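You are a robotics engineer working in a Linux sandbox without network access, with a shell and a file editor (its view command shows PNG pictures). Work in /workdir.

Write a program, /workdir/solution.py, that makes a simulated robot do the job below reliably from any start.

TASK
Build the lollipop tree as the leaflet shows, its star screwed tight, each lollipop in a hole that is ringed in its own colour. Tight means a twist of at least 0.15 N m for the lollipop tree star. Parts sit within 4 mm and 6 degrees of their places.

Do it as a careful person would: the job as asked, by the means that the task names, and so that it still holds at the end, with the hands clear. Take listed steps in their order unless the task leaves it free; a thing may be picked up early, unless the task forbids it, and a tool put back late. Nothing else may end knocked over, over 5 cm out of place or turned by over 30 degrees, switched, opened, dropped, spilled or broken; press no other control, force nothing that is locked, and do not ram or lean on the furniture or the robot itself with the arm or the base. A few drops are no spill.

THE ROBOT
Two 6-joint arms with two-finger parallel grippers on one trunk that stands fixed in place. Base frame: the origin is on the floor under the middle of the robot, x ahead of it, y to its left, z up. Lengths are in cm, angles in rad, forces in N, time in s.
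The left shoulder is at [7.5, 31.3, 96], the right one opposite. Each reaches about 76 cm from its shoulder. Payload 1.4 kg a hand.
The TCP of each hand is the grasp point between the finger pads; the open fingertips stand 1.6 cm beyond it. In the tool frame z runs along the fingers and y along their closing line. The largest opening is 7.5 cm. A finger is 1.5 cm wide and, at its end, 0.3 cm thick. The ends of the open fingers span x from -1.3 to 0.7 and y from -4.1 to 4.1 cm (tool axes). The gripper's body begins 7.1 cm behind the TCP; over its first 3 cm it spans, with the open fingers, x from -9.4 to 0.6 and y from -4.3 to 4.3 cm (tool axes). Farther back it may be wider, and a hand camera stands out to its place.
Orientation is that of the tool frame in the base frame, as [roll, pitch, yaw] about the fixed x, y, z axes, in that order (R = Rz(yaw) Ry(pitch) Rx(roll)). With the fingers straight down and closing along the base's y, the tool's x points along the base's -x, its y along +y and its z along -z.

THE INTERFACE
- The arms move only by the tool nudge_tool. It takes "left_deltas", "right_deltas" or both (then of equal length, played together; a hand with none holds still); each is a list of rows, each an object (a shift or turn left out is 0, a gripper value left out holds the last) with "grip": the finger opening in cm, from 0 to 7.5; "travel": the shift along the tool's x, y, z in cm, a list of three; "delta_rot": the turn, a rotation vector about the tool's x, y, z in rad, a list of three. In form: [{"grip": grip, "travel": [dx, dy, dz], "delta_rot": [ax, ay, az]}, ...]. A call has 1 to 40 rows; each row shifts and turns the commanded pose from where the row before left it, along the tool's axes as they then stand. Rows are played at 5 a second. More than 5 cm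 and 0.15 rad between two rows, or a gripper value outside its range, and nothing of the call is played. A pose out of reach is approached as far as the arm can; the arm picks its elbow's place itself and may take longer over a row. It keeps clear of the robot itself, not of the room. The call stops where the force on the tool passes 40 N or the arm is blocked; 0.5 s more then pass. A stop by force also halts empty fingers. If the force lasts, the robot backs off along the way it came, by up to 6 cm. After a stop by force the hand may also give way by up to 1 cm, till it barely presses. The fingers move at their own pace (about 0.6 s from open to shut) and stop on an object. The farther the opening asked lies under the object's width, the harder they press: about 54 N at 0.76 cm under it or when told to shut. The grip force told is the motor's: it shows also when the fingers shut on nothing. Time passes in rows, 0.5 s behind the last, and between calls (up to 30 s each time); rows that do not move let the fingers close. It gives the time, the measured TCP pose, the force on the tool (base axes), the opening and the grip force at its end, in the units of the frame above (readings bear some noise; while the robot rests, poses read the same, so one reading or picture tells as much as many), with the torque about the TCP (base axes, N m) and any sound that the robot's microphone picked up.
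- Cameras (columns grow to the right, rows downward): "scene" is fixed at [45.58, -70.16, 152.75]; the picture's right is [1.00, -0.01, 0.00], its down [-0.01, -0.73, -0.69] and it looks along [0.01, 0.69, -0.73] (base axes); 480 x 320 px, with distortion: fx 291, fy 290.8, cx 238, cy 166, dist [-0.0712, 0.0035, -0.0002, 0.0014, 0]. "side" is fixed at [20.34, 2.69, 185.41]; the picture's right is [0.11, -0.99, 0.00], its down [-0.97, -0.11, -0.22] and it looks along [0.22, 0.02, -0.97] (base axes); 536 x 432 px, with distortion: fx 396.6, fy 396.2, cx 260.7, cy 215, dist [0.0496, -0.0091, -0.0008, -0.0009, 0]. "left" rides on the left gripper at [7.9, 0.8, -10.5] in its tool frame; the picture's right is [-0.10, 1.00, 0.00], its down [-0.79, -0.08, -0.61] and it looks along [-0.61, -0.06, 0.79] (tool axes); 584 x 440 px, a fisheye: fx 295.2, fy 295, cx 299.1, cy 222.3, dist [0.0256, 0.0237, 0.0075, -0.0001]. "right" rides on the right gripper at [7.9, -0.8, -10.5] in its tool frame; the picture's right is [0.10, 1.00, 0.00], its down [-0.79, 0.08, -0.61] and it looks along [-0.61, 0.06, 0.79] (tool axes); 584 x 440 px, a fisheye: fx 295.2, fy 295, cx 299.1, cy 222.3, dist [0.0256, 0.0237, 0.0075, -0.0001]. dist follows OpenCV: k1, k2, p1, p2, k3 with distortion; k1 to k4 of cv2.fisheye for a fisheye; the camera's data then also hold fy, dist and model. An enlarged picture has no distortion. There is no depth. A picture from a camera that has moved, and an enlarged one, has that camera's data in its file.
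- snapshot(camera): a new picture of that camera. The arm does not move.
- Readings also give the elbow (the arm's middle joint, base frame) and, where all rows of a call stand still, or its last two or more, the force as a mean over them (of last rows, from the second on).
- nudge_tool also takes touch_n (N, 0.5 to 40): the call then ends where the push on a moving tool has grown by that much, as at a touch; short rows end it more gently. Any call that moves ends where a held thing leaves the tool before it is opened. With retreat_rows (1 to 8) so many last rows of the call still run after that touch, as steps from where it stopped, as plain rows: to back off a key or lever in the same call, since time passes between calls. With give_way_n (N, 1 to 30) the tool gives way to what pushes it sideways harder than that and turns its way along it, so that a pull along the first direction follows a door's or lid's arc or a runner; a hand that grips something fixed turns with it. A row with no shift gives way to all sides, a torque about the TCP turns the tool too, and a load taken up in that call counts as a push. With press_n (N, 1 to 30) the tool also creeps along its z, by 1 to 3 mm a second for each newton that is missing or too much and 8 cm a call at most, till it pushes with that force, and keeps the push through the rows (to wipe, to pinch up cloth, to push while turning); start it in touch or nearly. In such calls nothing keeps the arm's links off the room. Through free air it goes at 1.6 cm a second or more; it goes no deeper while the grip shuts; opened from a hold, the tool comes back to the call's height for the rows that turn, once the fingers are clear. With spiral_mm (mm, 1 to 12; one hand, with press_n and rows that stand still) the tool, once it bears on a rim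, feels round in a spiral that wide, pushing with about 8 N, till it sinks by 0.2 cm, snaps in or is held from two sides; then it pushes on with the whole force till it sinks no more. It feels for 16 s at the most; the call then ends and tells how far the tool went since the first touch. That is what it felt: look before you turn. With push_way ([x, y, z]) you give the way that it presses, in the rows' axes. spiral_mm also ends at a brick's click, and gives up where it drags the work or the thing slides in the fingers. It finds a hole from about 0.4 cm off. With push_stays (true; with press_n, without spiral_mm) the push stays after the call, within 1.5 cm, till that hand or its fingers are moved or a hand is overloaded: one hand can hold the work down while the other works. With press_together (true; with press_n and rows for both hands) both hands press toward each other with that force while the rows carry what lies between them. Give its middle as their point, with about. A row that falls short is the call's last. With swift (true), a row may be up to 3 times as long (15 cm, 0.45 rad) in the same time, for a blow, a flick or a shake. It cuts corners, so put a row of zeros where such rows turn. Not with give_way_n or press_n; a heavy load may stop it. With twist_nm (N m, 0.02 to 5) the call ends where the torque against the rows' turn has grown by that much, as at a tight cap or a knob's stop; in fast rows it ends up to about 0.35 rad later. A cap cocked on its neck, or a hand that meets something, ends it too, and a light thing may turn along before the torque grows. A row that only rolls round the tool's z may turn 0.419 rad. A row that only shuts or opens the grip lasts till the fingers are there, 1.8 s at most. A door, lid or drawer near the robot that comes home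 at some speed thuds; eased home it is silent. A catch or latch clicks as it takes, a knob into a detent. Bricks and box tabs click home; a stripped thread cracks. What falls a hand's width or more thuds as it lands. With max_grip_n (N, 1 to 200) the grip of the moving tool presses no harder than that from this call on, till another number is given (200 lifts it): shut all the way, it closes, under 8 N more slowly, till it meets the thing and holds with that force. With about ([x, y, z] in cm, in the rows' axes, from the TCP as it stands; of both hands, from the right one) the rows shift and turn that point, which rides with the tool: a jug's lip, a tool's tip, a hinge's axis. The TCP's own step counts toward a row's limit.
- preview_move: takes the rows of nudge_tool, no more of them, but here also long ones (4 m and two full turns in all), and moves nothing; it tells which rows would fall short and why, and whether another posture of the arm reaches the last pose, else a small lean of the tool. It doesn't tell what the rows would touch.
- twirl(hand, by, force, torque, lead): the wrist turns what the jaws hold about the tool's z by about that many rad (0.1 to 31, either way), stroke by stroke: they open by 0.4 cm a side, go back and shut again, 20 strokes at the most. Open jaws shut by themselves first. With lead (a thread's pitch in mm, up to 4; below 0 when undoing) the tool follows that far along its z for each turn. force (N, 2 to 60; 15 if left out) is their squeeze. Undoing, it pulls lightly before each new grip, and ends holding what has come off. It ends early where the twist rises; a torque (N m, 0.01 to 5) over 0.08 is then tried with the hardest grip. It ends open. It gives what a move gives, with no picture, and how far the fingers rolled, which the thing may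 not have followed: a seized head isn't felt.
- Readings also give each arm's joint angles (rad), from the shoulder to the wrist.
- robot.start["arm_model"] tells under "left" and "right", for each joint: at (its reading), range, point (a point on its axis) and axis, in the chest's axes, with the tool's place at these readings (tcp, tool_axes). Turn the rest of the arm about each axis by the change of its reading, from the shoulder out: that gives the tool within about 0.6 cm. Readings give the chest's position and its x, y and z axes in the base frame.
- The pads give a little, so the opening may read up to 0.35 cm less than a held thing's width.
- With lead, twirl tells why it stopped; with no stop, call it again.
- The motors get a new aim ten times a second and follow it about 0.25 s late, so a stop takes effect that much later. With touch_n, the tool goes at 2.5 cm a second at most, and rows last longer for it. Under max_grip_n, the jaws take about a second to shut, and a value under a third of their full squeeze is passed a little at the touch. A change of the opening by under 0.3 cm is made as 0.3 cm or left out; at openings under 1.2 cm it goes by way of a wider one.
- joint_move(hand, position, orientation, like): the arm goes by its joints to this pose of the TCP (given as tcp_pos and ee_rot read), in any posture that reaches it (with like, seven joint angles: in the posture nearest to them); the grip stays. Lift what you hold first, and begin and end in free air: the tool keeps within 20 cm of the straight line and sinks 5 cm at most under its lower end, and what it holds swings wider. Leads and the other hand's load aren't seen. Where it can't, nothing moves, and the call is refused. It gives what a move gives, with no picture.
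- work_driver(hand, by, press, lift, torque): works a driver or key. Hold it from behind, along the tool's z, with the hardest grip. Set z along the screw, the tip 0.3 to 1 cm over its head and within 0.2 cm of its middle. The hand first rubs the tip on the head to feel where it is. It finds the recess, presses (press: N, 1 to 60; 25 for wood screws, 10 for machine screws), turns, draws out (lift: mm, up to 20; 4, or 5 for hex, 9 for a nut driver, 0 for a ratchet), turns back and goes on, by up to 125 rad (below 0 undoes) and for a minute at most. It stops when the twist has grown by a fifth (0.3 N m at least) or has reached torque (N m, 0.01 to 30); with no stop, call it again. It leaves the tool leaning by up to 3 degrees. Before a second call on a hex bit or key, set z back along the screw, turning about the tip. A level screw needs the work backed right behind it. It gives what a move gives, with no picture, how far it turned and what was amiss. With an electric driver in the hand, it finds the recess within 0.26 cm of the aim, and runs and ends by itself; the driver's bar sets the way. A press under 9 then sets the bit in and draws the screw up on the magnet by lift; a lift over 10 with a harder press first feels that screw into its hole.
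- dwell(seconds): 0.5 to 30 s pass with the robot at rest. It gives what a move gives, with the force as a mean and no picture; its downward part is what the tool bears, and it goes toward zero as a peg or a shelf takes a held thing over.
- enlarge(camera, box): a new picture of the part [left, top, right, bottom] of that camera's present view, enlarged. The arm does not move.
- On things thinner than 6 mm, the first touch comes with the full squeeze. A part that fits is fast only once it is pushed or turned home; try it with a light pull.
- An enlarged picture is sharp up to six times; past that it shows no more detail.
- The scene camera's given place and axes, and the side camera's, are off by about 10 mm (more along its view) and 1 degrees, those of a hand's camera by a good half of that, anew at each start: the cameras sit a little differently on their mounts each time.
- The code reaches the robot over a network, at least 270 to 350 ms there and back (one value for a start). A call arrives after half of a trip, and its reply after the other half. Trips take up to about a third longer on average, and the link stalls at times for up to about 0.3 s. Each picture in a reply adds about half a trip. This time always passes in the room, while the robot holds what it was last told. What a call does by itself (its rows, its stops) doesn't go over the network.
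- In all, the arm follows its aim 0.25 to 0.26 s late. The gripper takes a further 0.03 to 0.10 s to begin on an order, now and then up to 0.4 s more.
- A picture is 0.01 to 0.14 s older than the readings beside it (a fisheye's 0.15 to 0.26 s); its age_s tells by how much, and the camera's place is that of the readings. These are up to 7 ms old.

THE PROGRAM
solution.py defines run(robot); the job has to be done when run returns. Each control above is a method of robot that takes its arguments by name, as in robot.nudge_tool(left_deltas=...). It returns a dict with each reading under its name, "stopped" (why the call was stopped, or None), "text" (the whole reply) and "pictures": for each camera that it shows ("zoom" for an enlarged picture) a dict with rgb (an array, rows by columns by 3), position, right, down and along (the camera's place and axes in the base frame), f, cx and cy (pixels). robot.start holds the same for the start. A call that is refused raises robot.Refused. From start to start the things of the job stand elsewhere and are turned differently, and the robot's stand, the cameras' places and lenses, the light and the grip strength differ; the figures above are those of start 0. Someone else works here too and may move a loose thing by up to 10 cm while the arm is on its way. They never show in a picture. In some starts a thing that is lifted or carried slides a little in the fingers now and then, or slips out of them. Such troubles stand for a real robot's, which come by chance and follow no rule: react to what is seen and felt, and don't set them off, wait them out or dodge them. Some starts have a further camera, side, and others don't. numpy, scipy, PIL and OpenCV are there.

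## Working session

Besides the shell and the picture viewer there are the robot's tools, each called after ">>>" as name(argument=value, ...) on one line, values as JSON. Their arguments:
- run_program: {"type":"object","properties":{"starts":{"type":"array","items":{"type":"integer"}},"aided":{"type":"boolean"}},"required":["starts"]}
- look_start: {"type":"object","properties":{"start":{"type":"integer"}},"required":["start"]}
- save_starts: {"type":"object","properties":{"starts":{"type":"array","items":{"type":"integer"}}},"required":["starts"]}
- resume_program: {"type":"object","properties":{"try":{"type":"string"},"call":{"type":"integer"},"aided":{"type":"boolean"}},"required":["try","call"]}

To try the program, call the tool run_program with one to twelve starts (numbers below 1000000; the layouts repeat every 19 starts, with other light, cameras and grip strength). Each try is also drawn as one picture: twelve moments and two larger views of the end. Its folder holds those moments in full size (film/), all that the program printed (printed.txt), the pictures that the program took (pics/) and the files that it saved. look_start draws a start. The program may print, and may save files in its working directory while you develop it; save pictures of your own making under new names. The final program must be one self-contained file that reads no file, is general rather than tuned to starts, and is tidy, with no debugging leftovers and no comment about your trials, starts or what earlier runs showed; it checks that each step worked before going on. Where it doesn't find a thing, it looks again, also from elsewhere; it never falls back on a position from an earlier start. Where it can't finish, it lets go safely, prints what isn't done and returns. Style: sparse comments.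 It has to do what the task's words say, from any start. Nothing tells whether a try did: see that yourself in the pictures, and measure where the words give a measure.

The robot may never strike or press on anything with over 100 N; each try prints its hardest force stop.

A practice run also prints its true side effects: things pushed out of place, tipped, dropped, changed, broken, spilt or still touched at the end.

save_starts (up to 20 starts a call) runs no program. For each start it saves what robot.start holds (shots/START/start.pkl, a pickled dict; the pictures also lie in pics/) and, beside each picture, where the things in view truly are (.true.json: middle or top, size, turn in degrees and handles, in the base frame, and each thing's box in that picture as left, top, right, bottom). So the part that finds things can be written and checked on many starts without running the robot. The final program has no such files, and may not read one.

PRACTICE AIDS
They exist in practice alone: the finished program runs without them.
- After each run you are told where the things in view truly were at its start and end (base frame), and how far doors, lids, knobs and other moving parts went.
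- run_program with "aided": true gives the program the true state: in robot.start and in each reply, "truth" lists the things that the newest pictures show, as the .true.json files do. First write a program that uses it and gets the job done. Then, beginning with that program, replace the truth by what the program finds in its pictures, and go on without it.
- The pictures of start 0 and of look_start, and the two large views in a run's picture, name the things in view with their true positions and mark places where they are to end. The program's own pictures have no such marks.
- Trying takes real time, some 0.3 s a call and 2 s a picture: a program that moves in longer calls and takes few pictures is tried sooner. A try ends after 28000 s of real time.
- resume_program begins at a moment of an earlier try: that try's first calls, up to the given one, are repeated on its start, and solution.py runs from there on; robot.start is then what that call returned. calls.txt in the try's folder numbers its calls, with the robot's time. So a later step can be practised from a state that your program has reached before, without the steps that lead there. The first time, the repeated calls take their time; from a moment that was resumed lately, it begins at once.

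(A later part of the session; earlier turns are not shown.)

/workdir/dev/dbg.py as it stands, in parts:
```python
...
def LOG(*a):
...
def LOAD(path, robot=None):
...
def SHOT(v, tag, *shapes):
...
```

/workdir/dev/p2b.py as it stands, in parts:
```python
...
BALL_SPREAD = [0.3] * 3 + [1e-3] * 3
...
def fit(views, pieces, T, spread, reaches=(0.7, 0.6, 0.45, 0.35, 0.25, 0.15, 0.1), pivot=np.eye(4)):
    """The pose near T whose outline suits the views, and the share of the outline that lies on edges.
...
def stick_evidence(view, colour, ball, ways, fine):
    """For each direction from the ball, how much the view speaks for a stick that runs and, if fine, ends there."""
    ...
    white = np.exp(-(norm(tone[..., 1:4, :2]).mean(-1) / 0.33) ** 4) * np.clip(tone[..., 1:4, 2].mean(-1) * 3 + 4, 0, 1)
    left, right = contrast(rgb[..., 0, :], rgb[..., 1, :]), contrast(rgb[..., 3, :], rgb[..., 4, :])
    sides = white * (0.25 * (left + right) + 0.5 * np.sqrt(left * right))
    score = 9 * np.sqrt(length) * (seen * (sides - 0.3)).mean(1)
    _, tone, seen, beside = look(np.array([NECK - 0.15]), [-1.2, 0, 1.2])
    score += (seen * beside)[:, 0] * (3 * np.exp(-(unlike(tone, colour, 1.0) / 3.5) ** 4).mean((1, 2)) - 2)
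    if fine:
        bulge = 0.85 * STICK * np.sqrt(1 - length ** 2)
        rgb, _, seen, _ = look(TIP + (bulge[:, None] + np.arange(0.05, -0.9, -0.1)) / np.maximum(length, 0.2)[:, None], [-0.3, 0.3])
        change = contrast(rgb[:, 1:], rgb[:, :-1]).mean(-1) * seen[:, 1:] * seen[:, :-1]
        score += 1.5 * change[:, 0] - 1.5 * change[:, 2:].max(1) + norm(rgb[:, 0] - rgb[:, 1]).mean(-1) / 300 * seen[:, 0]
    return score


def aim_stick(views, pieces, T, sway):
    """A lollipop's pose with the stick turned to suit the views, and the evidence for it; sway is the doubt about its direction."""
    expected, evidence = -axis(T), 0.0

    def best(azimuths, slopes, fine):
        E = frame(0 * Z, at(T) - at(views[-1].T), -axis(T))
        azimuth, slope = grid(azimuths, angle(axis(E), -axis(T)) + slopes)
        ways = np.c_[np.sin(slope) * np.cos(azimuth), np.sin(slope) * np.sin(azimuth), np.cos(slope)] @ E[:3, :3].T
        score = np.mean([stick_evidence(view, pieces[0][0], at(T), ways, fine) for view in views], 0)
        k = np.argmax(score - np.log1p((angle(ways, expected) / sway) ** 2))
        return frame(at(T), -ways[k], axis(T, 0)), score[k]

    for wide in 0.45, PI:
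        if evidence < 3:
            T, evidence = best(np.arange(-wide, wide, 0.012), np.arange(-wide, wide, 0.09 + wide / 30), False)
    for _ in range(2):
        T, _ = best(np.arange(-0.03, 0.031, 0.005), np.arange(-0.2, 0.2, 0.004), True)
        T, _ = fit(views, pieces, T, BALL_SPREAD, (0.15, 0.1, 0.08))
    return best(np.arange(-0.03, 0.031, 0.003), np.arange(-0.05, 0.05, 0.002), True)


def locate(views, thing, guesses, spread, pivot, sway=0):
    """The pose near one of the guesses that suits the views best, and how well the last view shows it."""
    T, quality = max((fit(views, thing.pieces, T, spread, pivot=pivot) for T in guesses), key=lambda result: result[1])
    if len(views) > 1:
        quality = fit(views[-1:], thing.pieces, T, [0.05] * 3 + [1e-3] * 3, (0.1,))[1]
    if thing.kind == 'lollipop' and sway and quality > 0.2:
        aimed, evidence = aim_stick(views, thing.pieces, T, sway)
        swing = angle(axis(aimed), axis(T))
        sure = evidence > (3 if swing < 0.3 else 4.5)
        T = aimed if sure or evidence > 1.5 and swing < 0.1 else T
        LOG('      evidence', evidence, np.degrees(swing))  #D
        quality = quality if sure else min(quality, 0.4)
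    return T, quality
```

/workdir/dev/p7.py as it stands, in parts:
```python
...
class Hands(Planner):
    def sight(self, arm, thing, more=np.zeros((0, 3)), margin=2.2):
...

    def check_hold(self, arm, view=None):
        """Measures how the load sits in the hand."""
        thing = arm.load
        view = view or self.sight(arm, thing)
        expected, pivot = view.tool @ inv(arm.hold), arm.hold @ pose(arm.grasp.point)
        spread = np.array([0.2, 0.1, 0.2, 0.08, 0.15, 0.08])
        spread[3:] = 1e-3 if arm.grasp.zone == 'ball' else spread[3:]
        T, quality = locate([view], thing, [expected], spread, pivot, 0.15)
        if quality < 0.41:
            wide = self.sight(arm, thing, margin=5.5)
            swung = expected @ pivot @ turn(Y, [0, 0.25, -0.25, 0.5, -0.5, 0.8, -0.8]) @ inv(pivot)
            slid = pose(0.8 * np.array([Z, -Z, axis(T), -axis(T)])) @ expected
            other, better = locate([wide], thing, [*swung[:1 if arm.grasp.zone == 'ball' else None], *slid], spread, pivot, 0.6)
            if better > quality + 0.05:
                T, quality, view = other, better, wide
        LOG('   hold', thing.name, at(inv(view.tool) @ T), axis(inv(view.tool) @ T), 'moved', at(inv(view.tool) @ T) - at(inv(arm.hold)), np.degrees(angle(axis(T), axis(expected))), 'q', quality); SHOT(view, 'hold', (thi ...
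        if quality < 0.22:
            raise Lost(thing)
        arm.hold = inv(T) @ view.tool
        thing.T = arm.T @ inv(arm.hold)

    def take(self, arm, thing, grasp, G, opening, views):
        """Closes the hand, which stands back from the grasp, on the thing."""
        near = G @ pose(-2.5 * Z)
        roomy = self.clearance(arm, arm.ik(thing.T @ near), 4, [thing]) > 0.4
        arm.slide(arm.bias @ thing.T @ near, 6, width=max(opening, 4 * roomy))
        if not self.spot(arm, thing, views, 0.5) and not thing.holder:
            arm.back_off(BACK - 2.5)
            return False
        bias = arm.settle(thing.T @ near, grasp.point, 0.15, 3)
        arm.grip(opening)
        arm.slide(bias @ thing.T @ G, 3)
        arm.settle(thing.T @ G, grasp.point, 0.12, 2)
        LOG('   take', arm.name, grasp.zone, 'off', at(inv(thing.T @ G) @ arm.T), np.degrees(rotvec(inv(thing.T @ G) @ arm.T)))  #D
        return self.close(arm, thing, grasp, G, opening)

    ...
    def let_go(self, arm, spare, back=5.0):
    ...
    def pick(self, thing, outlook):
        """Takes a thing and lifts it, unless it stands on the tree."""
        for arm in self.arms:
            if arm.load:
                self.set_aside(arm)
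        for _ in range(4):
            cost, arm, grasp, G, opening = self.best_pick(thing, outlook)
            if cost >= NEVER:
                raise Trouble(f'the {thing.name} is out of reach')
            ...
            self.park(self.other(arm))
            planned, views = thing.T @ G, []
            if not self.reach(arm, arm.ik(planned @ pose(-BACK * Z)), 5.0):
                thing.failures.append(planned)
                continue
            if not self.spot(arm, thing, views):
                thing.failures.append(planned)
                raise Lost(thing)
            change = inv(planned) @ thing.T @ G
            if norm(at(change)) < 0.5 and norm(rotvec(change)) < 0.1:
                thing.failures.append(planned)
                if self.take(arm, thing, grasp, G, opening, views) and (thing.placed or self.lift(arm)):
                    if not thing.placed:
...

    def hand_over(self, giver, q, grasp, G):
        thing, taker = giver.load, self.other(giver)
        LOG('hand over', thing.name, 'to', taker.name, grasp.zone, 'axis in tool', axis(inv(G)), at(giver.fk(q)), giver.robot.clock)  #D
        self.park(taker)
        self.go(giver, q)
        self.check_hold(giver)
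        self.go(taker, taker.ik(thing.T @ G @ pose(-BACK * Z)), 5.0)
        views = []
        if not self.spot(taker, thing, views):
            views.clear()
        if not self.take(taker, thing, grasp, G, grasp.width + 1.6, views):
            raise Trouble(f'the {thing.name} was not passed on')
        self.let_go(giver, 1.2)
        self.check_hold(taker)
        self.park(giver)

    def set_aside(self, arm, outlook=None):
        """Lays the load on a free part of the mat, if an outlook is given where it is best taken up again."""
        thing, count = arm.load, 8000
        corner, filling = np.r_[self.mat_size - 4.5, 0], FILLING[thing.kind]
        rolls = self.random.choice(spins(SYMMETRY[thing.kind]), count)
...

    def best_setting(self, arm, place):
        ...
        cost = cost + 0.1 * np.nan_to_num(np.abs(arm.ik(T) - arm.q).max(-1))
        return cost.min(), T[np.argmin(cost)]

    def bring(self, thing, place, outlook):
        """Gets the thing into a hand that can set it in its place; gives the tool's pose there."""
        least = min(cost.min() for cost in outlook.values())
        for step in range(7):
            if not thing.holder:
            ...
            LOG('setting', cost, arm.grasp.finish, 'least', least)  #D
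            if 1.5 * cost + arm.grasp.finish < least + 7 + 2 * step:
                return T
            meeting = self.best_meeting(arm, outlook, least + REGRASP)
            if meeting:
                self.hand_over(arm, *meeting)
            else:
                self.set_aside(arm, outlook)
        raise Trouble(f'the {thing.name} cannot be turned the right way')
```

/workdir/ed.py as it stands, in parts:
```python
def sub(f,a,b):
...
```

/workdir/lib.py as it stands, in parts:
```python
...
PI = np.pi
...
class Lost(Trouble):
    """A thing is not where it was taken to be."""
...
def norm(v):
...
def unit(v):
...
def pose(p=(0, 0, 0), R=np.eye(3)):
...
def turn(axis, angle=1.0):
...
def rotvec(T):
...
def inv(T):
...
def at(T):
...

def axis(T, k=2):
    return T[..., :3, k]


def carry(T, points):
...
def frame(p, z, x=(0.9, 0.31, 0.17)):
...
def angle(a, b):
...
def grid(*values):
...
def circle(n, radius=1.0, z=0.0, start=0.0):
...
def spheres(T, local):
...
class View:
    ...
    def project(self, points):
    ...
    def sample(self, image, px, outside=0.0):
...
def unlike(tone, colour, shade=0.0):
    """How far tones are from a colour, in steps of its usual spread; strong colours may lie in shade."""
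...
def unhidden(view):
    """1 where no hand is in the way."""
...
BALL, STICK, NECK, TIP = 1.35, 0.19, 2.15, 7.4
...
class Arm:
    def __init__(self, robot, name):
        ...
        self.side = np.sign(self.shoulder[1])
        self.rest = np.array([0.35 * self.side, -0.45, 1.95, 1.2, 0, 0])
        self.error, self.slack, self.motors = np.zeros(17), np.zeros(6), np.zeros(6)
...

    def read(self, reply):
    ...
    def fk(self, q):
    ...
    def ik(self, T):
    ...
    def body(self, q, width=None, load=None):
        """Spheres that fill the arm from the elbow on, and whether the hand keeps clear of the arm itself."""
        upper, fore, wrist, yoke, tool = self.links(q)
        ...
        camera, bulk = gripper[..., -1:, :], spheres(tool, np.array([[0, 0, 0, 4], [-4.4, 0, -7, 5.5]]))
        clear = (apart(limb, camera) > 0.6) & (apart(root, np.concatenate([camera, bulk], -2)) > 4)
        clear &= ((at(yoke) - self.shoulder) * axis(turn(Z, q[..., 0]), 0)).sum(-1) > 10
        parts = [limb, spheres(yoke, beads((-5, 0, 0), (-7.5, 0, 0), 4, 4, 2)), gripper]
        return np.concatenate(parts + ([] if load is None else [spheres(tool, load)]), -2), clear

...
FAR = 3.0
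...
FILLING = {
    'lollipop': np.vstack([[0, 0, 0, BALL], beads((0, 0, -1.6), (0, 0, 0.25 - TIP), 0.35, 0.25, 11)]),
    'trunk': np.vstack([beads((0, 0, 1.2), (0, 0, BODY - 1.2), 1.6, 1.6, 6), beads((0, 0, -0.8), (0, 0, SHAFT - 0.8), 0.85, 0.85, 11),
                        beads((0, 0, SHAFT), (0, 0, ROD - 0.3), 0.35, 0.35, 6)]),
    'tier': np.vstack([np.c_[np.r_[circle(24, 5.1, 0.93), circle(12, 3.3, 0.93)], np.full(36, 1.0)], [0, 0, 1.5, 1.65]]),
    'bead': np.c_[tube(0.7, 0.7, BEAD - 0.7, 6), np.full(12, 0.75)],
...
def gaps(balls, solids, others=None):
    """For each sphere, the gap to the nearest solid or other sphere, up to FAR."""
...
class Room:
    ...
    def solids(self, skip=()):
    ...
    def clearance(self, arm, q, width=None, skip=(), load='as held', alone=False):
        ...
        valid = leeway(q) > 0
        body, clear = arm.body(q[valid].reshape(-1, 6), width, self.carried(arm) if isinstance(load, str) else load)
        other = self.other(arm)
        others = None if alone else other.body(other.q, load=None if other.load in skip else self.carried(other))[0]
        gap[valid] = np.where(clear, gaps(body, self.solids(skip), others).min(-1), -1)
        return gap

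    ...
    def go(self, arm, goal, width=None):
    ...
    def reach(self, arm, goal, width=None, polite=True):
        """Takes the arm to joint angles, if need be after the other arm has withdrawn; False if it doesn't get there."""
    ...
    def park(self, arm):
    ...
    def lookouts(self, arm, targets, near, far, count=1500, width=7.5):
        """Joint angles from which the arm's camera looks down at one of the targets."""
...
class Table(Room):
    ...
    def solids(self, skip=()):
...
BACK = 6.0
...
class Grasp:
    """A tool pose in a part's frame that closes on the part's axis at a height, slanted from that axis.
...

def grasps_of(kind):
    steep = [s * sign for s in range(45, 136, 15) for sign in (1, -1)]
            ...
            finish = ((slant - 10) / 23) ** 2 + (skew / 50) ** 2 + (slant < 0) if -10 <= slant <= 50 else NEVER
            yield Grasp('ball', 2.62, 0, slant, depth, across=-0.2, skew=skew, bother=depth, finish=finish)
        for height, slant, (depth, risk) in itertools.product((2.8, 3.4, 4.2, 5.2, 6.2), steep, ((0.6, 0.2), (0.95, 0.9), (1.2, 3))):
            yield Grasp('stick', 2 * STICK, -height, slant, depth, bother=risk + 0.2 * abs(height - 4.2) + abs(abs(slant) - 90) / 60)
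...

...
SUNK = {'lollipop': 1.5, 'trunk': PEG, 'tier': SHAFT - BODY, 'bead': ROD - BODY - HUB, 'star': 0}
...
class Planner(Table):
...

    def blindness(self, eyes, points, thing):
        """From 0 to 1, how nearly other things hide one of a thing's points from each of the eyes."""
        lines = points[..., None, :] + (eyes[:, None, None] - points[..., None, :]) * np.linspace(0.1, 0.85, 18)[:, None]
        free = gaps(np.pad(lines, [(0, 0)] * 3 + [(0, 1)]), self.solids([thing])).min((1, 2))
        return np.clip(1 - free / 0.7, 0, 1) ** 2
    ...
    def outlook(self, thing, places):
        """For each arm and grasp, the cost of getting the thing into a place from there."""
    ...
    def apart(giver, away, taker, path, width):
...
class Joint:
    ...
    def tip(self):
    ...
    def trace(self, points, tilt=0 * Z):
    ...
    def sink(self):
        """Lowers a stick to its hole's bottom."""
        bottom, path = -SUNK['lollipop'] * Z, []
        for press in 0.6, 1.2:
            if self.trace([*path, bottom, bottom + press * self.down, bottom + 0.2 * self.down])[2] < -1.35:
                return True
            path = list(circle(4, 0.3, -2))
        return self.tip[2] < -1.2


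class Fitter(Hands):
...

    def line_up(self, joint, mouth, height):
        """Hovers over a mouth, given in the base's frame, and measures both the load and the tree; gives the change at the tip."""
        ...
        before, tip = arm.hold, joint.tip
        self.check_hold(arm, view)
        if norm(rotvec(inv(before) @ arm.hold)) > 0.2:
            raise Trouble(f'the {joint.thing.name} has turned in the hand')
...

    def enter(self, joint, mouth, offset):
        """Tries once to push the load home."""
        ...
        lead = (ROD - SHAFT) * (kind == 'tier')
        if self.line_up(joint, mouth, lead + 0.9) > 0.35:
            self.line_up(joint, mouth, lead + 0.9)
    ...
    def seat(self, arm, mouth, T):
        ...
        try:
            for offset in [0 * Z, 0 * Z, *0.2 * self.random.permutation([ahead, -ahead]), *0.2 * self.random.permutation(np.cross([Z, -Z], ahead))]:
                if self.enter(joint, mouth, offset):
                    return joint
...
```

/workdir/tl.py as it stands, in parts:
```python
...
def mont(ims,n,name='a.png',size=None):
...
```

```bash
cd /workdir; export OMP_NUM_THREADS=1 OPENBLAS_NUM_THREADS=1; cp -r dev dev_ctx7; cat > t17.py <<'E'
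exec(open('tl.py').read())
D=[]
for f in sorted(glob.glob('runs/049_start[19]/dbg/*_hold.pkl')):
    v,shapes=LOAD(f);pieces,T=shapes[0]
    if len(pieces)!=2 or norm(at(inv(v.tool)@T))>1.6: continue
    D.append((f,v,pieces,T))
print(len(D))
def scan(v,pieces,T,ev):
    E=frame(0*Z,at(T)-at(v.T),-axis(T));s0=angle(axis(E),-axis(T))
    az,sl=grid(np.arange(-.024,.025,.006),s0+np.arange(-.45,.45,.005))
    ways=np.c_[np.sin(sl)*np.cos(az),np.sin(sl)*np.sin(az),np.cos(sl)]@E[:3,:3].T
    b=ev(v,pieces[0][0],at(T),ways,True).reshape(9,-1).max(0);d=np.arange(-.45,.45,.005);k=b.argmax()
    return np.degrees(d[k]),b[k],b[k]-b[np.abs(d-d[k])>.06].max()
if __name__=='__main__':
    exec(open('ev2.py').read())
    out=[]
    for f,v,pieces,T in D:
        a,b=scan(v,pieces,T,stick_evidence),scan(v,pieces,T,ev2);out.append((a,b))
        if abs(a[0])>1.5 or abs(b[0])>1.5 or b[1]<3.5 or b[2]<.7: print(f[14:25],np.array(a),np.array(b));v.cache={}
        v.cache={}
    out=np.array(out);print(np.median(out,0),np.percentile(out[...,2],10,axis=0))
E
cat > ev2.py <<'E'
def ev2(view, colour, ball, ways, fine):
    eye = at(view.T)
    across = unit(np.cross(ways, ball - eye))[:, None]
    length = norm(np.cross(ways, unit(ball + 5 * ways - eye)))

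    def look(along, offsets):
        points = ball + ways[:, None] * along[..., None]
        px = view.project(points)
        rays = unit(points - eye)
        beside = norm(np.cross(ball - eye, rays)) > BALL + 0.2
        px = px[:, :, None] + (view.project(points + STICK * across) - px)[:, :, None] * np.array(offsets)[:, None]
        seen = view.sample(unhidden(view), px).min(-1) * (beside | (norm(points - eye) < norm(ball - eye) - 1.5))
        return view.sample(view.smooth, px, 1.0), view.sample(view.tone, px, -9.0), seen, beside

    def contrast(a, b):
        return np.tanh((norm(a - b) / (norm(a + b) / 2 + 60) / 0.07) ** 2)

    rgb, tone, seen, _ = look(np.linspace(NECK + 0.4, TIP - 0.25, 14), [-1.4, -0.7, 0, 0.7, 1.4])
    white = np.exp(-(norm(tone[..., 1:4, :2]).mean(-1) / 0.33) ** 4) * np.clip(tone[..., 1:4, 2].mean(-1) * 3 + 4, 0, 1)
    left, right = contrast(rgb[..., 0, :], rgb[..., 1, :]), contrast(rgb[..., 3, :], rgb[..., 4, :])
    sides = white * (0.25 * (left + right) + 0.5 * np.sqrt(left * right))
    score = 9 * np.sqrt(length) * (seen * (sides - 0.3)).mean(1)
    _, tone, seen, beside = look(np.array([NECK - 0.15]), [-1.2, 0, 1.2])
    score += (seen * beside)[:, 0] * (3 * np.exp(-(unlike(tone, colour, 1.0) / 3.5) ** 4).mean((1, 2)) - 2)
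    if fine:
        bulge = 0.85 * STICK * np.sqrt(1 - length ** 2)
        along = TIP + (bulge[:, None] + np.arange(0.05, -3.0, -0.1)) / np.maximum(length, 0.2)[:, None]
        rgb, _, seen, _ = look(along, [-0.3, 0.3])
        change = contrast(rgb[:, 1:], rgb[:, :-1]).mean(-1) * seen[:, 1:] * seen[:, :-1] * (along[:, 1:] > NECK + 0.6)
        score += 1.5 * change[:, 0] - 2.0 * change[:, 2:].max(1) + np.minimum(norm(rgb[:, 0] - rgb[:, 1]).mean(-1) / 300, .3) * seen[:, 0]
    return score
E
python t17.py
```

```text
86
1/dbg/0511_ [0.   6.96 0.24] [0.   6.84 0.47]
1/dbg/0601_ [7.16 5.59 0.22] [7.16 4.89 0.13]
1/dbg/0627_ [0.   8.04 0.36] [-0.29  7.8   0.41]
1/dbg/0630_ [0.   7.8  0.51] [0.29 7.55 0.57]
1/dbg/0764_ [2.58 6.51 0.38] [0.   6.47 0.5 ]
1/dbg/0798_ [-4.87  4.09  0.15] [0.   3.32 0.49]
1/dbg/0805_ [-8.88  1.27  0.78] [-8.88  1.17  0.86]
1/dbg/0891_ [12.61  6.31  1.28] [12.61  6.17  1.16]
1/dbg/0959_ [13.18  5.87  0.13] [0.   5.65 0.29]
1/dbg/0966_ [0.   3.01 0.35] [0.   2.51 0.24]
1/dbg/0971_ [-12.32   6.78   0.78] [-12.32   6.75   2.69]
1/dbg/1016_ [0.   3.03 1.34] [0.   2.72 1.45]
1/dbg/1036_ [-25.78  -1.29   0.2 ] [-22.63  -1.5    0.32]
1/dbg/1053_ [-16.33  -0.81   0.55] [ 7.16 -2.01  0.04]
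1/dbg/1069_ [ 0.29 -1.07  0.67] [ 0.29 -1.35  0.56]
1/dbg/1086_ [-19.19   1.85   0.02] [0.   1.28 0.11]
1/dbg/1106_ [0.   3.2  0.42] [-14.04   2.09   0.42]
1/dbg/1138_ [0.   6.42 0.37] [-1.15  6.25  0.41]
1/dbg/1141_ [-6.59  7.9   0.55] [-5.16  7.35  0.03]
1/dbg/1218_ [13.46  3.53  0.02] [13.46  2.91  0.05]
1/dbg/1259_ [0.   6.22 0.32] [0.   5.98 0.54]
1/dbg/1392_ [0.   4.74 0.48] [-0.29  4.13  0.55]
9/dbg/0512_ [0.   6.6  0.54] [-0.29  5.84  0.25]
9/dbg/0926_ [0.   6.88 1.19] [-0.29  6.44  0.46]
9/dbg/1056_ [0.   5.61 0.49] [-0.29  5.25  0.69]
9/dbg/1125_ [0.   6.25 0.44] [0.   6.22 0.45]
9/dbg/1127_ [0.   6.31 0.3 ] [0.   6.26 0.38]
9/dbg/1634_ [0.   7.16 0.15] [0.   6.89 0.21]
[[0.   6.37 1.  ]
 [0.   6.18 1.32]] [0.27 0.3 ]
```

```bash
cd /workdir; export OMP_NUM_THREADS=1 OPENBLAS_NUM_THREADS=1; cat > ev2.py <<'E'
def ev2(view, colour, ball, ways, fine):
    eye = at(view.T)
    across = unit(np.cross(ways, ball - eye))[:, None]
    length = norm(np.cross(ways, unit(ball + 5 * ways - eye)))

    def look(along, offsets):
        points = ball + ways[:, None] * along[..., None]
        px = view.project(points)
        rays = unit(points - eye)
        beside = norm(np.cross(ball - eye, rays)) > BALL + 0.2
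        px = px[:, :, None] + (view.project(points + STICK * across) - px)[:, :, None] * np.array(offsets)[:, None]
        seen = view.sample(unhidden(view), px).min(-1) * (beside | (norm(points - eye) < norm(ball - eye) - 1.5))
        return view.sample(view.smooth, px, 1.0), view.sample(view.tone, px, -9.0), seen, beside

    def contrast(a, b):
        return np.tanh((norm(a - b) / (norm(a + b) / 2 + 60) / 0.07) ** 2)

    def flanks(along):
        rgb, tone, seen, _ = look(along, [-1.4, -0.7, 0, 0.7, 1.4])
        white = np.exp(-(norm(tone[..., 1:4, :2]).mean(-1) / 0.33) ** 4) * np.clip(tone[..., 1:4, 2].mean(-1) * 3 + 4, 0, 1)
        left, right = contrast(rgb[..., 0, :], rgb[..., 1, :]), contrast(rgb[..., 3, :], rgb[..., 4, :])
        return seen * (white * (0.25 * (left + right) + 0.5 * np.sqrt(left * right)) - 0.3)

    score = 9 * np.sqrt(length) * flanks(np.linspace(NECK + 0.4, TIP - 0.25, 14)).mean(1)
    _, tone, seen, beside = look(np.array([NECK - 0.15]), [-1.2, 0, 1.2])
    score += (seen * beside)[:, 0] * (3 * np.exp(-(unlike(tone, colour, 1.0) / 3.5) ** 4).mean((1, 2)) - 2)
    if fine:
        bulge = 0.85 * STICK * np.sqrt(1 - length ** 2)
        past = lambda steps: TIP + (bulge[:, None] + steps) / np.maximum(length, 0.2)[:, None]
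        along = past(np.arange(0.05, -3.0, -0.1))
        rgb, _, seen, _ = look(along, [-0.3, 0.3])
        change = contrast(rgb[:, 1:], rgb[:, :-1]).mean(-1) * seen[:, 1:] * seen[:, :-1] * (along[:, 1:] > NECK + 0.6)
        score += 1.5 * change[:, 0] - 2.0 * change[:, 2:].max(1) + np.minimum(norm(rgb[:, 0] - rgb[:, 1]).mean(-1) / 300, .3) * seen[:, 0]
        score += flanks(past(np.array([-0.7, -0.5, -0.3, 0.1, 0.3, 0.5]))) @ [0.8, 0.8, 0.8, -0.8, -0.8, -0.8] 
    return score
E
python t17.py
```

```text
86
1/dbg/0574_ [0.   5.71 1.01] [-0.86  6.43  0.17]
1/dbg/0601_ [7.16 5.59 0.22] [7.16 6.09 0.95]
1/dbg/0627_ [0.   8.04 0.36] [-2.01  9.7   0.49]
1/dbg/0630_ [0.   7.8  0.51] [-13.75   8.69   0.19]
1/dbg/0667_ [0.   6.93 0.93] [-0.29  7.2   0.34]
1/dbg/0708_ [0.   5.2  0.95] [0.   5.91 0.07]
1/dbg/0764_ [2.58 6.51 0.38] [2.29 8.1  0.62]
1/dbg/0798_ [-4.87  4.09  0.15] [0.   5.57 1.61]
1/dbg/0805_ [-8.88  1.27  0.78] [7.16 1.27 0.22]
1/dbg/0891_ [12.61  6.31  1.28] [12.32  8.27  1.89]
1/dbg/0959_ [13.18  5.87  0.13] [12.61  6.47  0.15]
1/dbg/0966_ [0.   3.01 0.35] [-5.16  3.66  0.19]
1/dbg/0971_ [-12.32   6.78   0.78] [-12.32   9.13   4.13]
1/dbg/0984_ [0.   4.66 1.  ] [5.73 5.05 0.35]
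1/dbg/1036_ [-25.78  -1.29   0.2 ] [-22.35  -1.45   0.31]
1/dbg/1053_ [-16.33  -0.81   0.55] [ 3.44 -1.22  0.52]
1/dbg/1069_ [ 0.29 -1.07  0.67] [ 0.29 -1.35  0.56]
1/dbg/1086_ [-19.19   1.85   0.02] [0.   2.42 0.17]
1/dbg/1106_ [0.   3.2  0.42] [-14.9    3.68   0.92]
1/dbg/1138_ [0.   6.42 0.37] [-1.15  7.92  0.4 ]
1/dbg/1141_ [-6.59  7.9   0.55] [-5.16  9.73  0.63]
1/dbg/1218_ [13.46  3.53  0.02] [9.17 4.86 1.2 ]
1/dbg/1330_ [0.   8.   0.99] [2.01 8.9  1.28]
1/dbg/1392_ [0.   4.74 0.48] [-0.29  5.93  0.29]
9/dbg/1054_ [0.   5.26 0.36] [6.02 6.64 0.91]
9/dbg/1056_ [0.   5.61 0.49] [6.02 6.91 1.86]
9/dbg/1108_ [0.   6.94 1.  ] [1.72 8.28 1.12]
9/dbg/1110_ [0.   6.99 1.31] [-15.18   7.15   0.22]
9/dbg/1125_ [0.   6.25 0.44] [-0.29  7.55  0.6 ]
9/dbg/1127_ [0.   6.31 0.3 ] [0.   6.93 0.05]
9/dbg/1634_ [0.   7.16 0.15] [-3.72  8.99  1.14]
[[0.   6.37 1.  ]
 [0.   7.96 1.89]] [0.27 0.26]
```

```bash
cd /workdir; export OMP_NUM_THREADS=1 OPENBLAS_NUM_THREADS=1; cat > t18.py <<'E'
exec(open('tl.py').read())
ims=[]
for f in sys.argv[1:]:
    v,shapes=LOAD(f'runs/049_start{f[0]}/dbg/{int(f[2:]):04d}_hold.pkl');pieces,T=shapes[0]
    E=frame(0*Z,at(T)-at(v.T),-axis(T));s0=angle(axis(E),-axis(T));sl=s0+np.radians(np.arange(-15,16,5))
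    ways=np.c_[np.sin(sl),0*sl,np.cos(sl)]@E[:3,:3].T
    im=v.rgb.copy()
    for k in range(len(sl)): cv2.circle(im,tuple(v.project(at(T)+TIP*ways[k]+.5*axis(E,1)).astype(int).tolist()),2,(255,0,0) if k!=3 else (0,255,0),-1)
    P=v.project(np.r_[[at(T)],at(T)+TIP*ways]);c=P.mean(0);h=np.ptp(P,axis=0).max()*.6+10
    im=cv2.resize(cv2.getRectSubPix(im,(int(2*h),int(2*h)),tuple((P.min(0)+P.max(0))/2)),(300,300),interpolation=cv2.INTER_CUBIC);cv2.putText(im,f,(4,16),0,.6,(255,0,0),2);ims.append(im)
mont(ims,5)
E
python t18.py 1:630 1:708 1:984 1:1218 1:959 9:1056 9:1110 9:1127 9:1634 1:667
```

```text
(no output)
```

View /workdir/a.png

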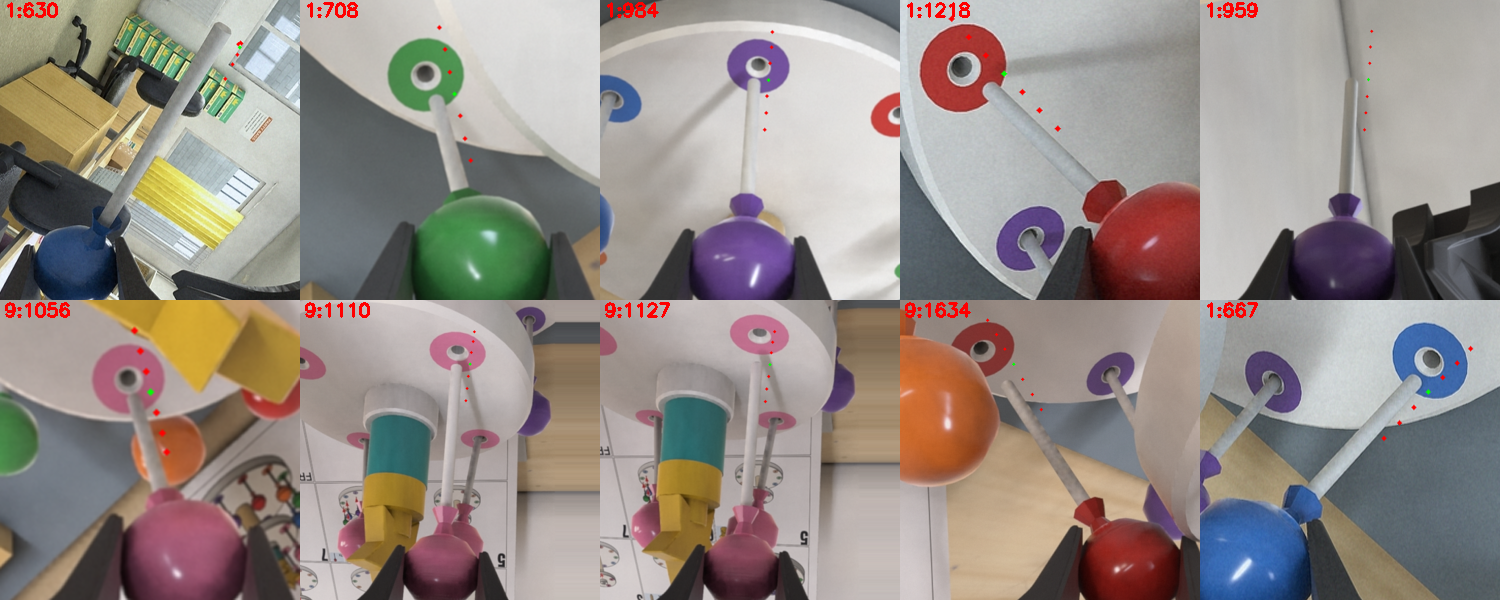

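```bash
cd /workdir; export OMP_NUM_THREADS=1 OPENBLAS_NUM_THREADS=1; python - <<'E'
from ed import sub
import re
# --- self clearance and rest
sub('p3',"[0.35 * self.side, -0.45, 1.95, 1.2, 0, 0]","[0.35 * self.side, -0.3, 1.8, 1.22, 0, 0]")
sub('p3','and whether the hand keeps clear of the arm itself."""','and the room to spare between the hand and the arm itself."""')
sub('p3',"""        clear = (apart(limb, camera) > 0.6) & (apart(root, np.concatenate([camera, bulk], -2)) > 4)
        clear &= ((at(yoke) - self.shoulder) * axis(turn(Z, q[..., 0]), 0)).sum(-1) > 10
""","""        ahead = ((at(yoke) - self.shoulder) * axis(turn(Z, q[..., 0]), 0)).sum(-1)
        spare = np.min([apart(limb, camera) - 0.6, apart(root, np.concatenate([camera, bulk], -2)) - 3.5, ahead - 10], 0)
""")
sub('p3',"[spheres(tool, load)]), -2), clear","[spheres(tool, load)]), -2), spare")
sub('p4',"body, clear = arm.body","body, spare = arm.body")
sub('p4',"np.where(clear, gaps(body, self.solids(skip), others).min(-1), -1)","np.minimum(gaps(body, self.solids(skip), others).min(-1), np.where(spare > 0, FAR, spare - 0.2))")
# --- stick
sub('p2b',"""        rgb, _, seen, _ = look(TIP + (bulge[:, None] + np.arange(0.05, -0.9, -0.1)) / np.maximum(length, 0.2)[:, None], [-0.3, 0.3])
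        change = contrast(rgb[:, 1:], rgb[:, :-1]).mean(-1) * seen[:, 1:] * seen[:, :-1]
        score += 1.5 * change[:, 0] - 1.5 * change[:, 2:].max(1) + norm(rgb[:, 0] - rgb[:, 1]).mean(-1) / 300 * seen[:, 0]
""","""        along = TIP + (bulge[:, None] + np.arange(0.05, -3, -0.1)) / np.maximum(length, 0.2)[:, None]
        rgb, _, seen, _ = look(along, [-0.3, 0.3])
        change = contrast(rgb[:, 1:], rgb[:, :-1]).mean(-1) * seen[:, 1:] * seen[:, :-1] * (along[:, 1:] > NECK + 0.6)
        score += 1.5 * change[:, 0] - 2 * change[:, 2:].max(1) + np.minimum(norm(rgb[:, 0] - rgb[:, 1]).mean(-1) / 300, 0.3) * seen[:, 0]
""")
s=open('dev/p2b.py').read()
s=s[:s.index('def aim_stick')]+'''def aim_stick(views, pieces, T, sway):
    """The direction of a lollipop's stick that suits the views, and the evidence for it; sway is the doubt about it in T."""
    expected, everyone = -axis(T), range(len(views))

    def centres(way, reaches):
        return [at(fit([view], pieces, frame(ball, -way, axis(T, 0)), BALL_SPREAD, reaches)[0]) for view, ball in zip(views, balls)]

    def best(lead, way, azimuths, slopes, judges=everyone, fine=True):
        E = frame(0 * Z, balls[lead] - at(views[lead].T), way)
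        azimuth, slope = grid(azimuths, angle(axis(E), way) + slopes)
        ways = np.c_[np.sin(slope) * np.cos(azimuth), np.sin(slope) * np.sin(azimuth), np.cos(slope)] @ E[:3, :3].T
        scores = np.array([stick_evidence(views[k], pieces[0][0], balls[k], ways, fine) for k in judges])
        total = scores.sum(0) - np.log1p((angle(ways, expected) / sway) ** 2)
        return total.max(), scores[:, total.argmax()].max(), ways[total.argmax()]

    balls, options, near = [at(T)] * len(views), [], np.arange(-0.03, 0.031, 0.005)
    if len(views) > 1:
        balls = centres(expected, (0.5, 0.3, 0.15, 0.1))
    for lead in everyone:
        evidence, way = 0.0, expected
        for wide in 0.45, PI:
            if evidence < 3:
                _, evidence, way = best(lead, way, np.arange(-wide, wide, 0.012), np.arange(-wide, wide, 0.09 + wide / 30), [lead], False)
        options.append((*best(lead, way, near, np.arange(-0.35, 0.35, 0.005)), lead))
    _, _, way, lead = max(options, key=lambda option: option[0])
    for azimuths, slopes in (near, np.arange(-0.2, 0.2, 0.004)), (0.6 * near, np.arange(-0.05, 0.05, 0.002)):
        balls = centres(way, (0.15, 0.1, 0.08))
        _, evidence, way = best(lead, way, azimuths, slopes)
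    return way, evidence


def locate(views, thing, guesses, spread, pivot, sway=0, more=()):
    """The pose near one of the guesses that suits the views best, and how well the last view shows it; more views help with a stick."""
    T, quality = max((fit(views, thing.pieces, T, spread, pivot=pivot) for T in guesses), key=lambda result: result[1])
    if len(views) > 1:
        quality = fit(views[-1:], thing.pieces, T, [0.05] * 3 + [1e-3] * 3, (0.1,))[1]
    if thing.kind == 'lollipop' and sway and quality > 0.2:
        way, evidence = aim_stick([*more, *views], thing.pieces, T, sway)
        swing = angle(way, -axis(T))
        sure = evidence > (3 if swing < 0.3 else 5)
        if sure or evidence > 1.5 and swing < 0.1:
            T = fit(views, thing.pieces, frame(at(T), -way, axis(T, 0)), BALL_SPREAD, (0.15, 0.1, 0.08))[0]
        LOG('      evidence', evidence, np.degrees(swing))  #D
        quality = quality if sure else min(quality, 0.4)
    return T, quality
'''
open('dev/p2b.py','w').write(s)

# --- blind grasps
sub('p6','''def grasps_of(kind):''','''def blind(G):
    """Whether a lollipop's ball hides its stick from the camera of a hand that holds the ball in pose G."""
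    return angle(-axis(inv(G)), at(inv(G)) - [7.9, 0, -10.5]) < 0.4 and norm(at(G)) < 2


def grasps_of(kind):''')
sub('p6',"""            yield Grasp('ball', 2.62, 0, slant, depth, across=-0.2, skew=skew, bother=depth, finish=finish)
""","""            grasp = Grasp('ball', 2.62, 0, slant, depth, across=-0.2, skew=skew, bother=depth, finish=finish)
            grasp.bother += 8 * blind(grasp.G)
            yield grasp
""")
sub('p6','''        """From 0 to 1, how nearly other things hide one of a thing's points from each of the eyes."""''','''        """From 0 to 1, how nearly other things or spheres hide one of a thing's points from each of the eyes."""''')
sub('p6',"def blindness(self, eyes, points, thing):","def blindness(self, eyes, points, thing, others=None):")
sub('p6',"self.solids([thing])).min((1, 2))","self.solids([thing]), others).min((1, 2))")

s=open('dev/p7.py').read()
a,b=s.index('    def check_hold'),s.index('    def take(')
s=s[:a]+'''    def check_hold(self, arm, view=None, more=()):
        """Measures with either camera how the load sits in the hand; False if that stays in doubt."""
        thing = arm.load
        view = view or self.sight(arm, thing)
        expected, pivot = thing.T, arm.hold @ pose(arm.grasp.point)
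        spread = np.array([0.2, 0.1, 0.2, 0.08, 0.15, 0.08]) * (1 if view.arm is arm else [1.5, 3, 1.5, 1, 1, 1])
        spread[3:] = 1e-3 if arm.grasp.zone == 'ball' else spread[3:]
        T, quality = locate([view], thing, [expected], spread, pivot, 0.15, more)
        if quality <= 0.4:
            wide = self.sight(view.arm, thing, margin=5.5)
            swings = [0] if arm.grasp.zone == 'ball' else np.arange(-5, 6) * 0.22
            slid = pose(0.8 * np.array([Z, -Z, axis(T), -axis(T)])) @ expected
            other, better = locate([wide], thing, [*expected @ pivot @ turn(Y, swings) @ inv(pivot), *slid], spread, pivot, 0.6, more)
            if better > max(quality + 0.05, 0.45):
                T, quality, view = other, better, wide
        LOG('   hold', thing.name, view.arm.name, at(inv(arm.T) @ T), axis(inv(arm.T) @ T), 'moved', at(inv(arm.T) @ T) - at(inv(arm.hold)), np.degrees(angle(axis(T), axis(expected))), 'q', quality); SHOT(view, 'hold', (thing.pieces, T))  #D
        if quality > 0.22:
            thing.T, arm.hold = T, inv(T) @ arm.T
        elif more:
            raise Lost(thing)
        return quality > 0.4

    def examine(self, arm, view):
        """Checks the hold with the help of the other camera, which looks from the side."""
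        thing, other = arm.load, self.other(arm)
        q = self.lookouts(other, thing.middle, 22, 48)
        if len(q):
            eyes = at(other.fk(q) @ other.eye)
            across = unit(np.cross(axis(thing.T), thing.middle - at(view.T)))
            hidden = self.blindness(eyes, carry(thing.T, FILLING[thing.kind][-5::2, :3]), thing, arm.body(arm.q)[0])
            cost = 4 * hidden - 2 * np.abs(unit(eyes - thing.middle) @ across) + 0.03 * norm(eyes - thing.middle) + 0.15 * np.abs(q - other.q).max(1)
            if self.reach(other, q[cost.argmin()], 7.5, polite=False):
                side = self.sight(other, thing, margin=4)
                self.park(other)
                SHOT(side, 'side', (thing.pieces, thing.T))  #D
                return self.check_hold(arm, view, [side])
        return False

'''+s[b:]
a,b=s.index('    def hand_over'),s.index('    def set_aside')
s=s[:a]+'''    def hand_over(self, giver, q, grasp, G):
        thing, taker = giver.load, self.other(giver)
        LOG('hand over', thing.name, 'to', taker.name, grasp.zone, 'axis in tool', axis(inv(G)), at(giver.fk(q)), giver.robot.clock)  #D
        self.park(taker)
        self.go(giver, q)
        own = self.sight(giver, thing)
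        self.check_hold(giver, own)
        planned = thing.T @ G
        if not self.reach(taker, taker.ik(planned @ pose(-BACK * Z)), 5.0, polite=False):
            return False
        views = [self.sight(taker, thing)]
        self.check_hold(giver, views[0], [own])
        if differ(planned, thing.T @ G, 1.3, 0.2) or not self.take(taker, thing, grasp, G, grasp.width + 1.6, views):
            return False
        self.let_go(giver, 1.2)
        self.check_hold(taker, more=[self.sight(giver, thing)])
        self.park(giver)
        return True

'''+s[b:]
open('dev/p7.py','w').write(s)
sub('p7',"""            change = inv(planned) @ thing.T @ G
            if norm(at(change)) < 0.5 and norm(rotvec(change)) < 0.1:
""","""            if not differ(planned, thing.T @ G, 0.5, 0.1):
""")
sub('p7',"""                thing.failures.append(planned)
                raise Lost(thing)
""","""                thing.failures.append(planned)
                if thing.placed:
                    continue
                raise Lost(thing)
""")
sub('p1','''def axis(T, k=2):''','''def differ(A, B, distance, rotation):
    return norm(at(A) - at(B)) > distance or norm(rotvec(inv(A) @ B)) > rotation


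def axis(T, k=2):''')
sub('p7',"""        return cost.min(), T[np.argmin(cost)]""","""        return cost.min() + 20 * (arm.load.kind == 'lollipop' and blind(arm.hold)), T[np.argmin(cost)]""")
sub('p7',"""        least = min(cost.min() for cost in outlook.values())
        for step in range(7):""","""        least, misses = min(cost.min() for cost in outlook.values()), 0
        for step in range(9):""")
sub('p7',"least + 7 + 2 * step:","least + 7 + 2 * (step - misses):")
sub('p7',"""            if meeting:
                self.hand_over(arm, *meeting)
            else:
                self.set_aside(arm, outlook)
""","""            if not meeting:
                self.set_aside(arm, outlook)
            elif not self.hand_over(arm, *meeting):
                LOG('TROUBLE hand-over missed')  #D
                misses += 1
                if misses == 3:
                    raise Lost(thing)
""")
# --- joining
sub('p8',"""        self.check_hold(arm, view)
        if norm""","""        if not self.check_hold(arm, view) or doubtful:
            self.examine(arm, view)
        if norm""")
sub('p8',"def line_up(self, joint, mouth, height):","def line_up(self, joint, mouth, height, doubtful=False):")
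sub('p8',"def enter(self, joint, mouth, offset):","def enter(self, joint, mouth, offset, doubtful):")
sub('p8',"if self.line_up(joint, mouth, lead + 0.9) > 0.35:","if self.line_up(joint, mouth, lead + 0.9, doubtful) > 0.35:")
sub('p8',"""            for offset in [0 * Z, 0 * Z, *0.2 * self.random.permutation([ahead, -ahead]), *0.2 * self.random.permutation(np.cross([Z, -Z], ahead))]:
                if self.enter(joint, mouth, offset):""","""            for k, offset in enumerate(0.2 * np.array([0 * Z, 0 * Z, *self.random.permutation([ahead, -ahead]), *np.cross([Z, -Z], ahead)])):
                if self.enter(joint, mouth, offset, k % 2 and thing.kind == 'lollipop'):""")
sub('p8','''        """Lowers a stick to its hole's bottom."""
        bottom, path = -SUNK['lollipop'] * Z, []
        for press in 0.6, 1.2:
            if self.trace([*path, bottom, bottom + press * self.down, bottom + 0.2 * self.down])[2] < -1.35:
                return True
            path = list(circle(4, 0.3, -2))
        return self.tip[2] < -1.2
''','''        """Lowers a stick till it bears on its hole's bottom; beside the hole it would go deeper."""
        bottom, path = -SUNK['lollipop'] * Z, []
        for press, least in (0.9, 1.35), (1.2, 1.25):
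            depth = -self.trace([*path, bottom, bottom + press * self.down])[2]
            if depth > least:
                self.trace([bottom + 0.2 * self.down])
                return depth < 2.05
            path = list(circle(4, 0.3, -2))
        return False
''')
E
grep -n "def recover" -A22 dev/p9.py | head -5
```

```text
97:    def recover(self, trouble):
98-        LOG('TROUBLE', repr(trouble))  #D
99-        try:
100-            if isinstance(trouble, Lost):
101-                self.forget(trouble.thing)
```

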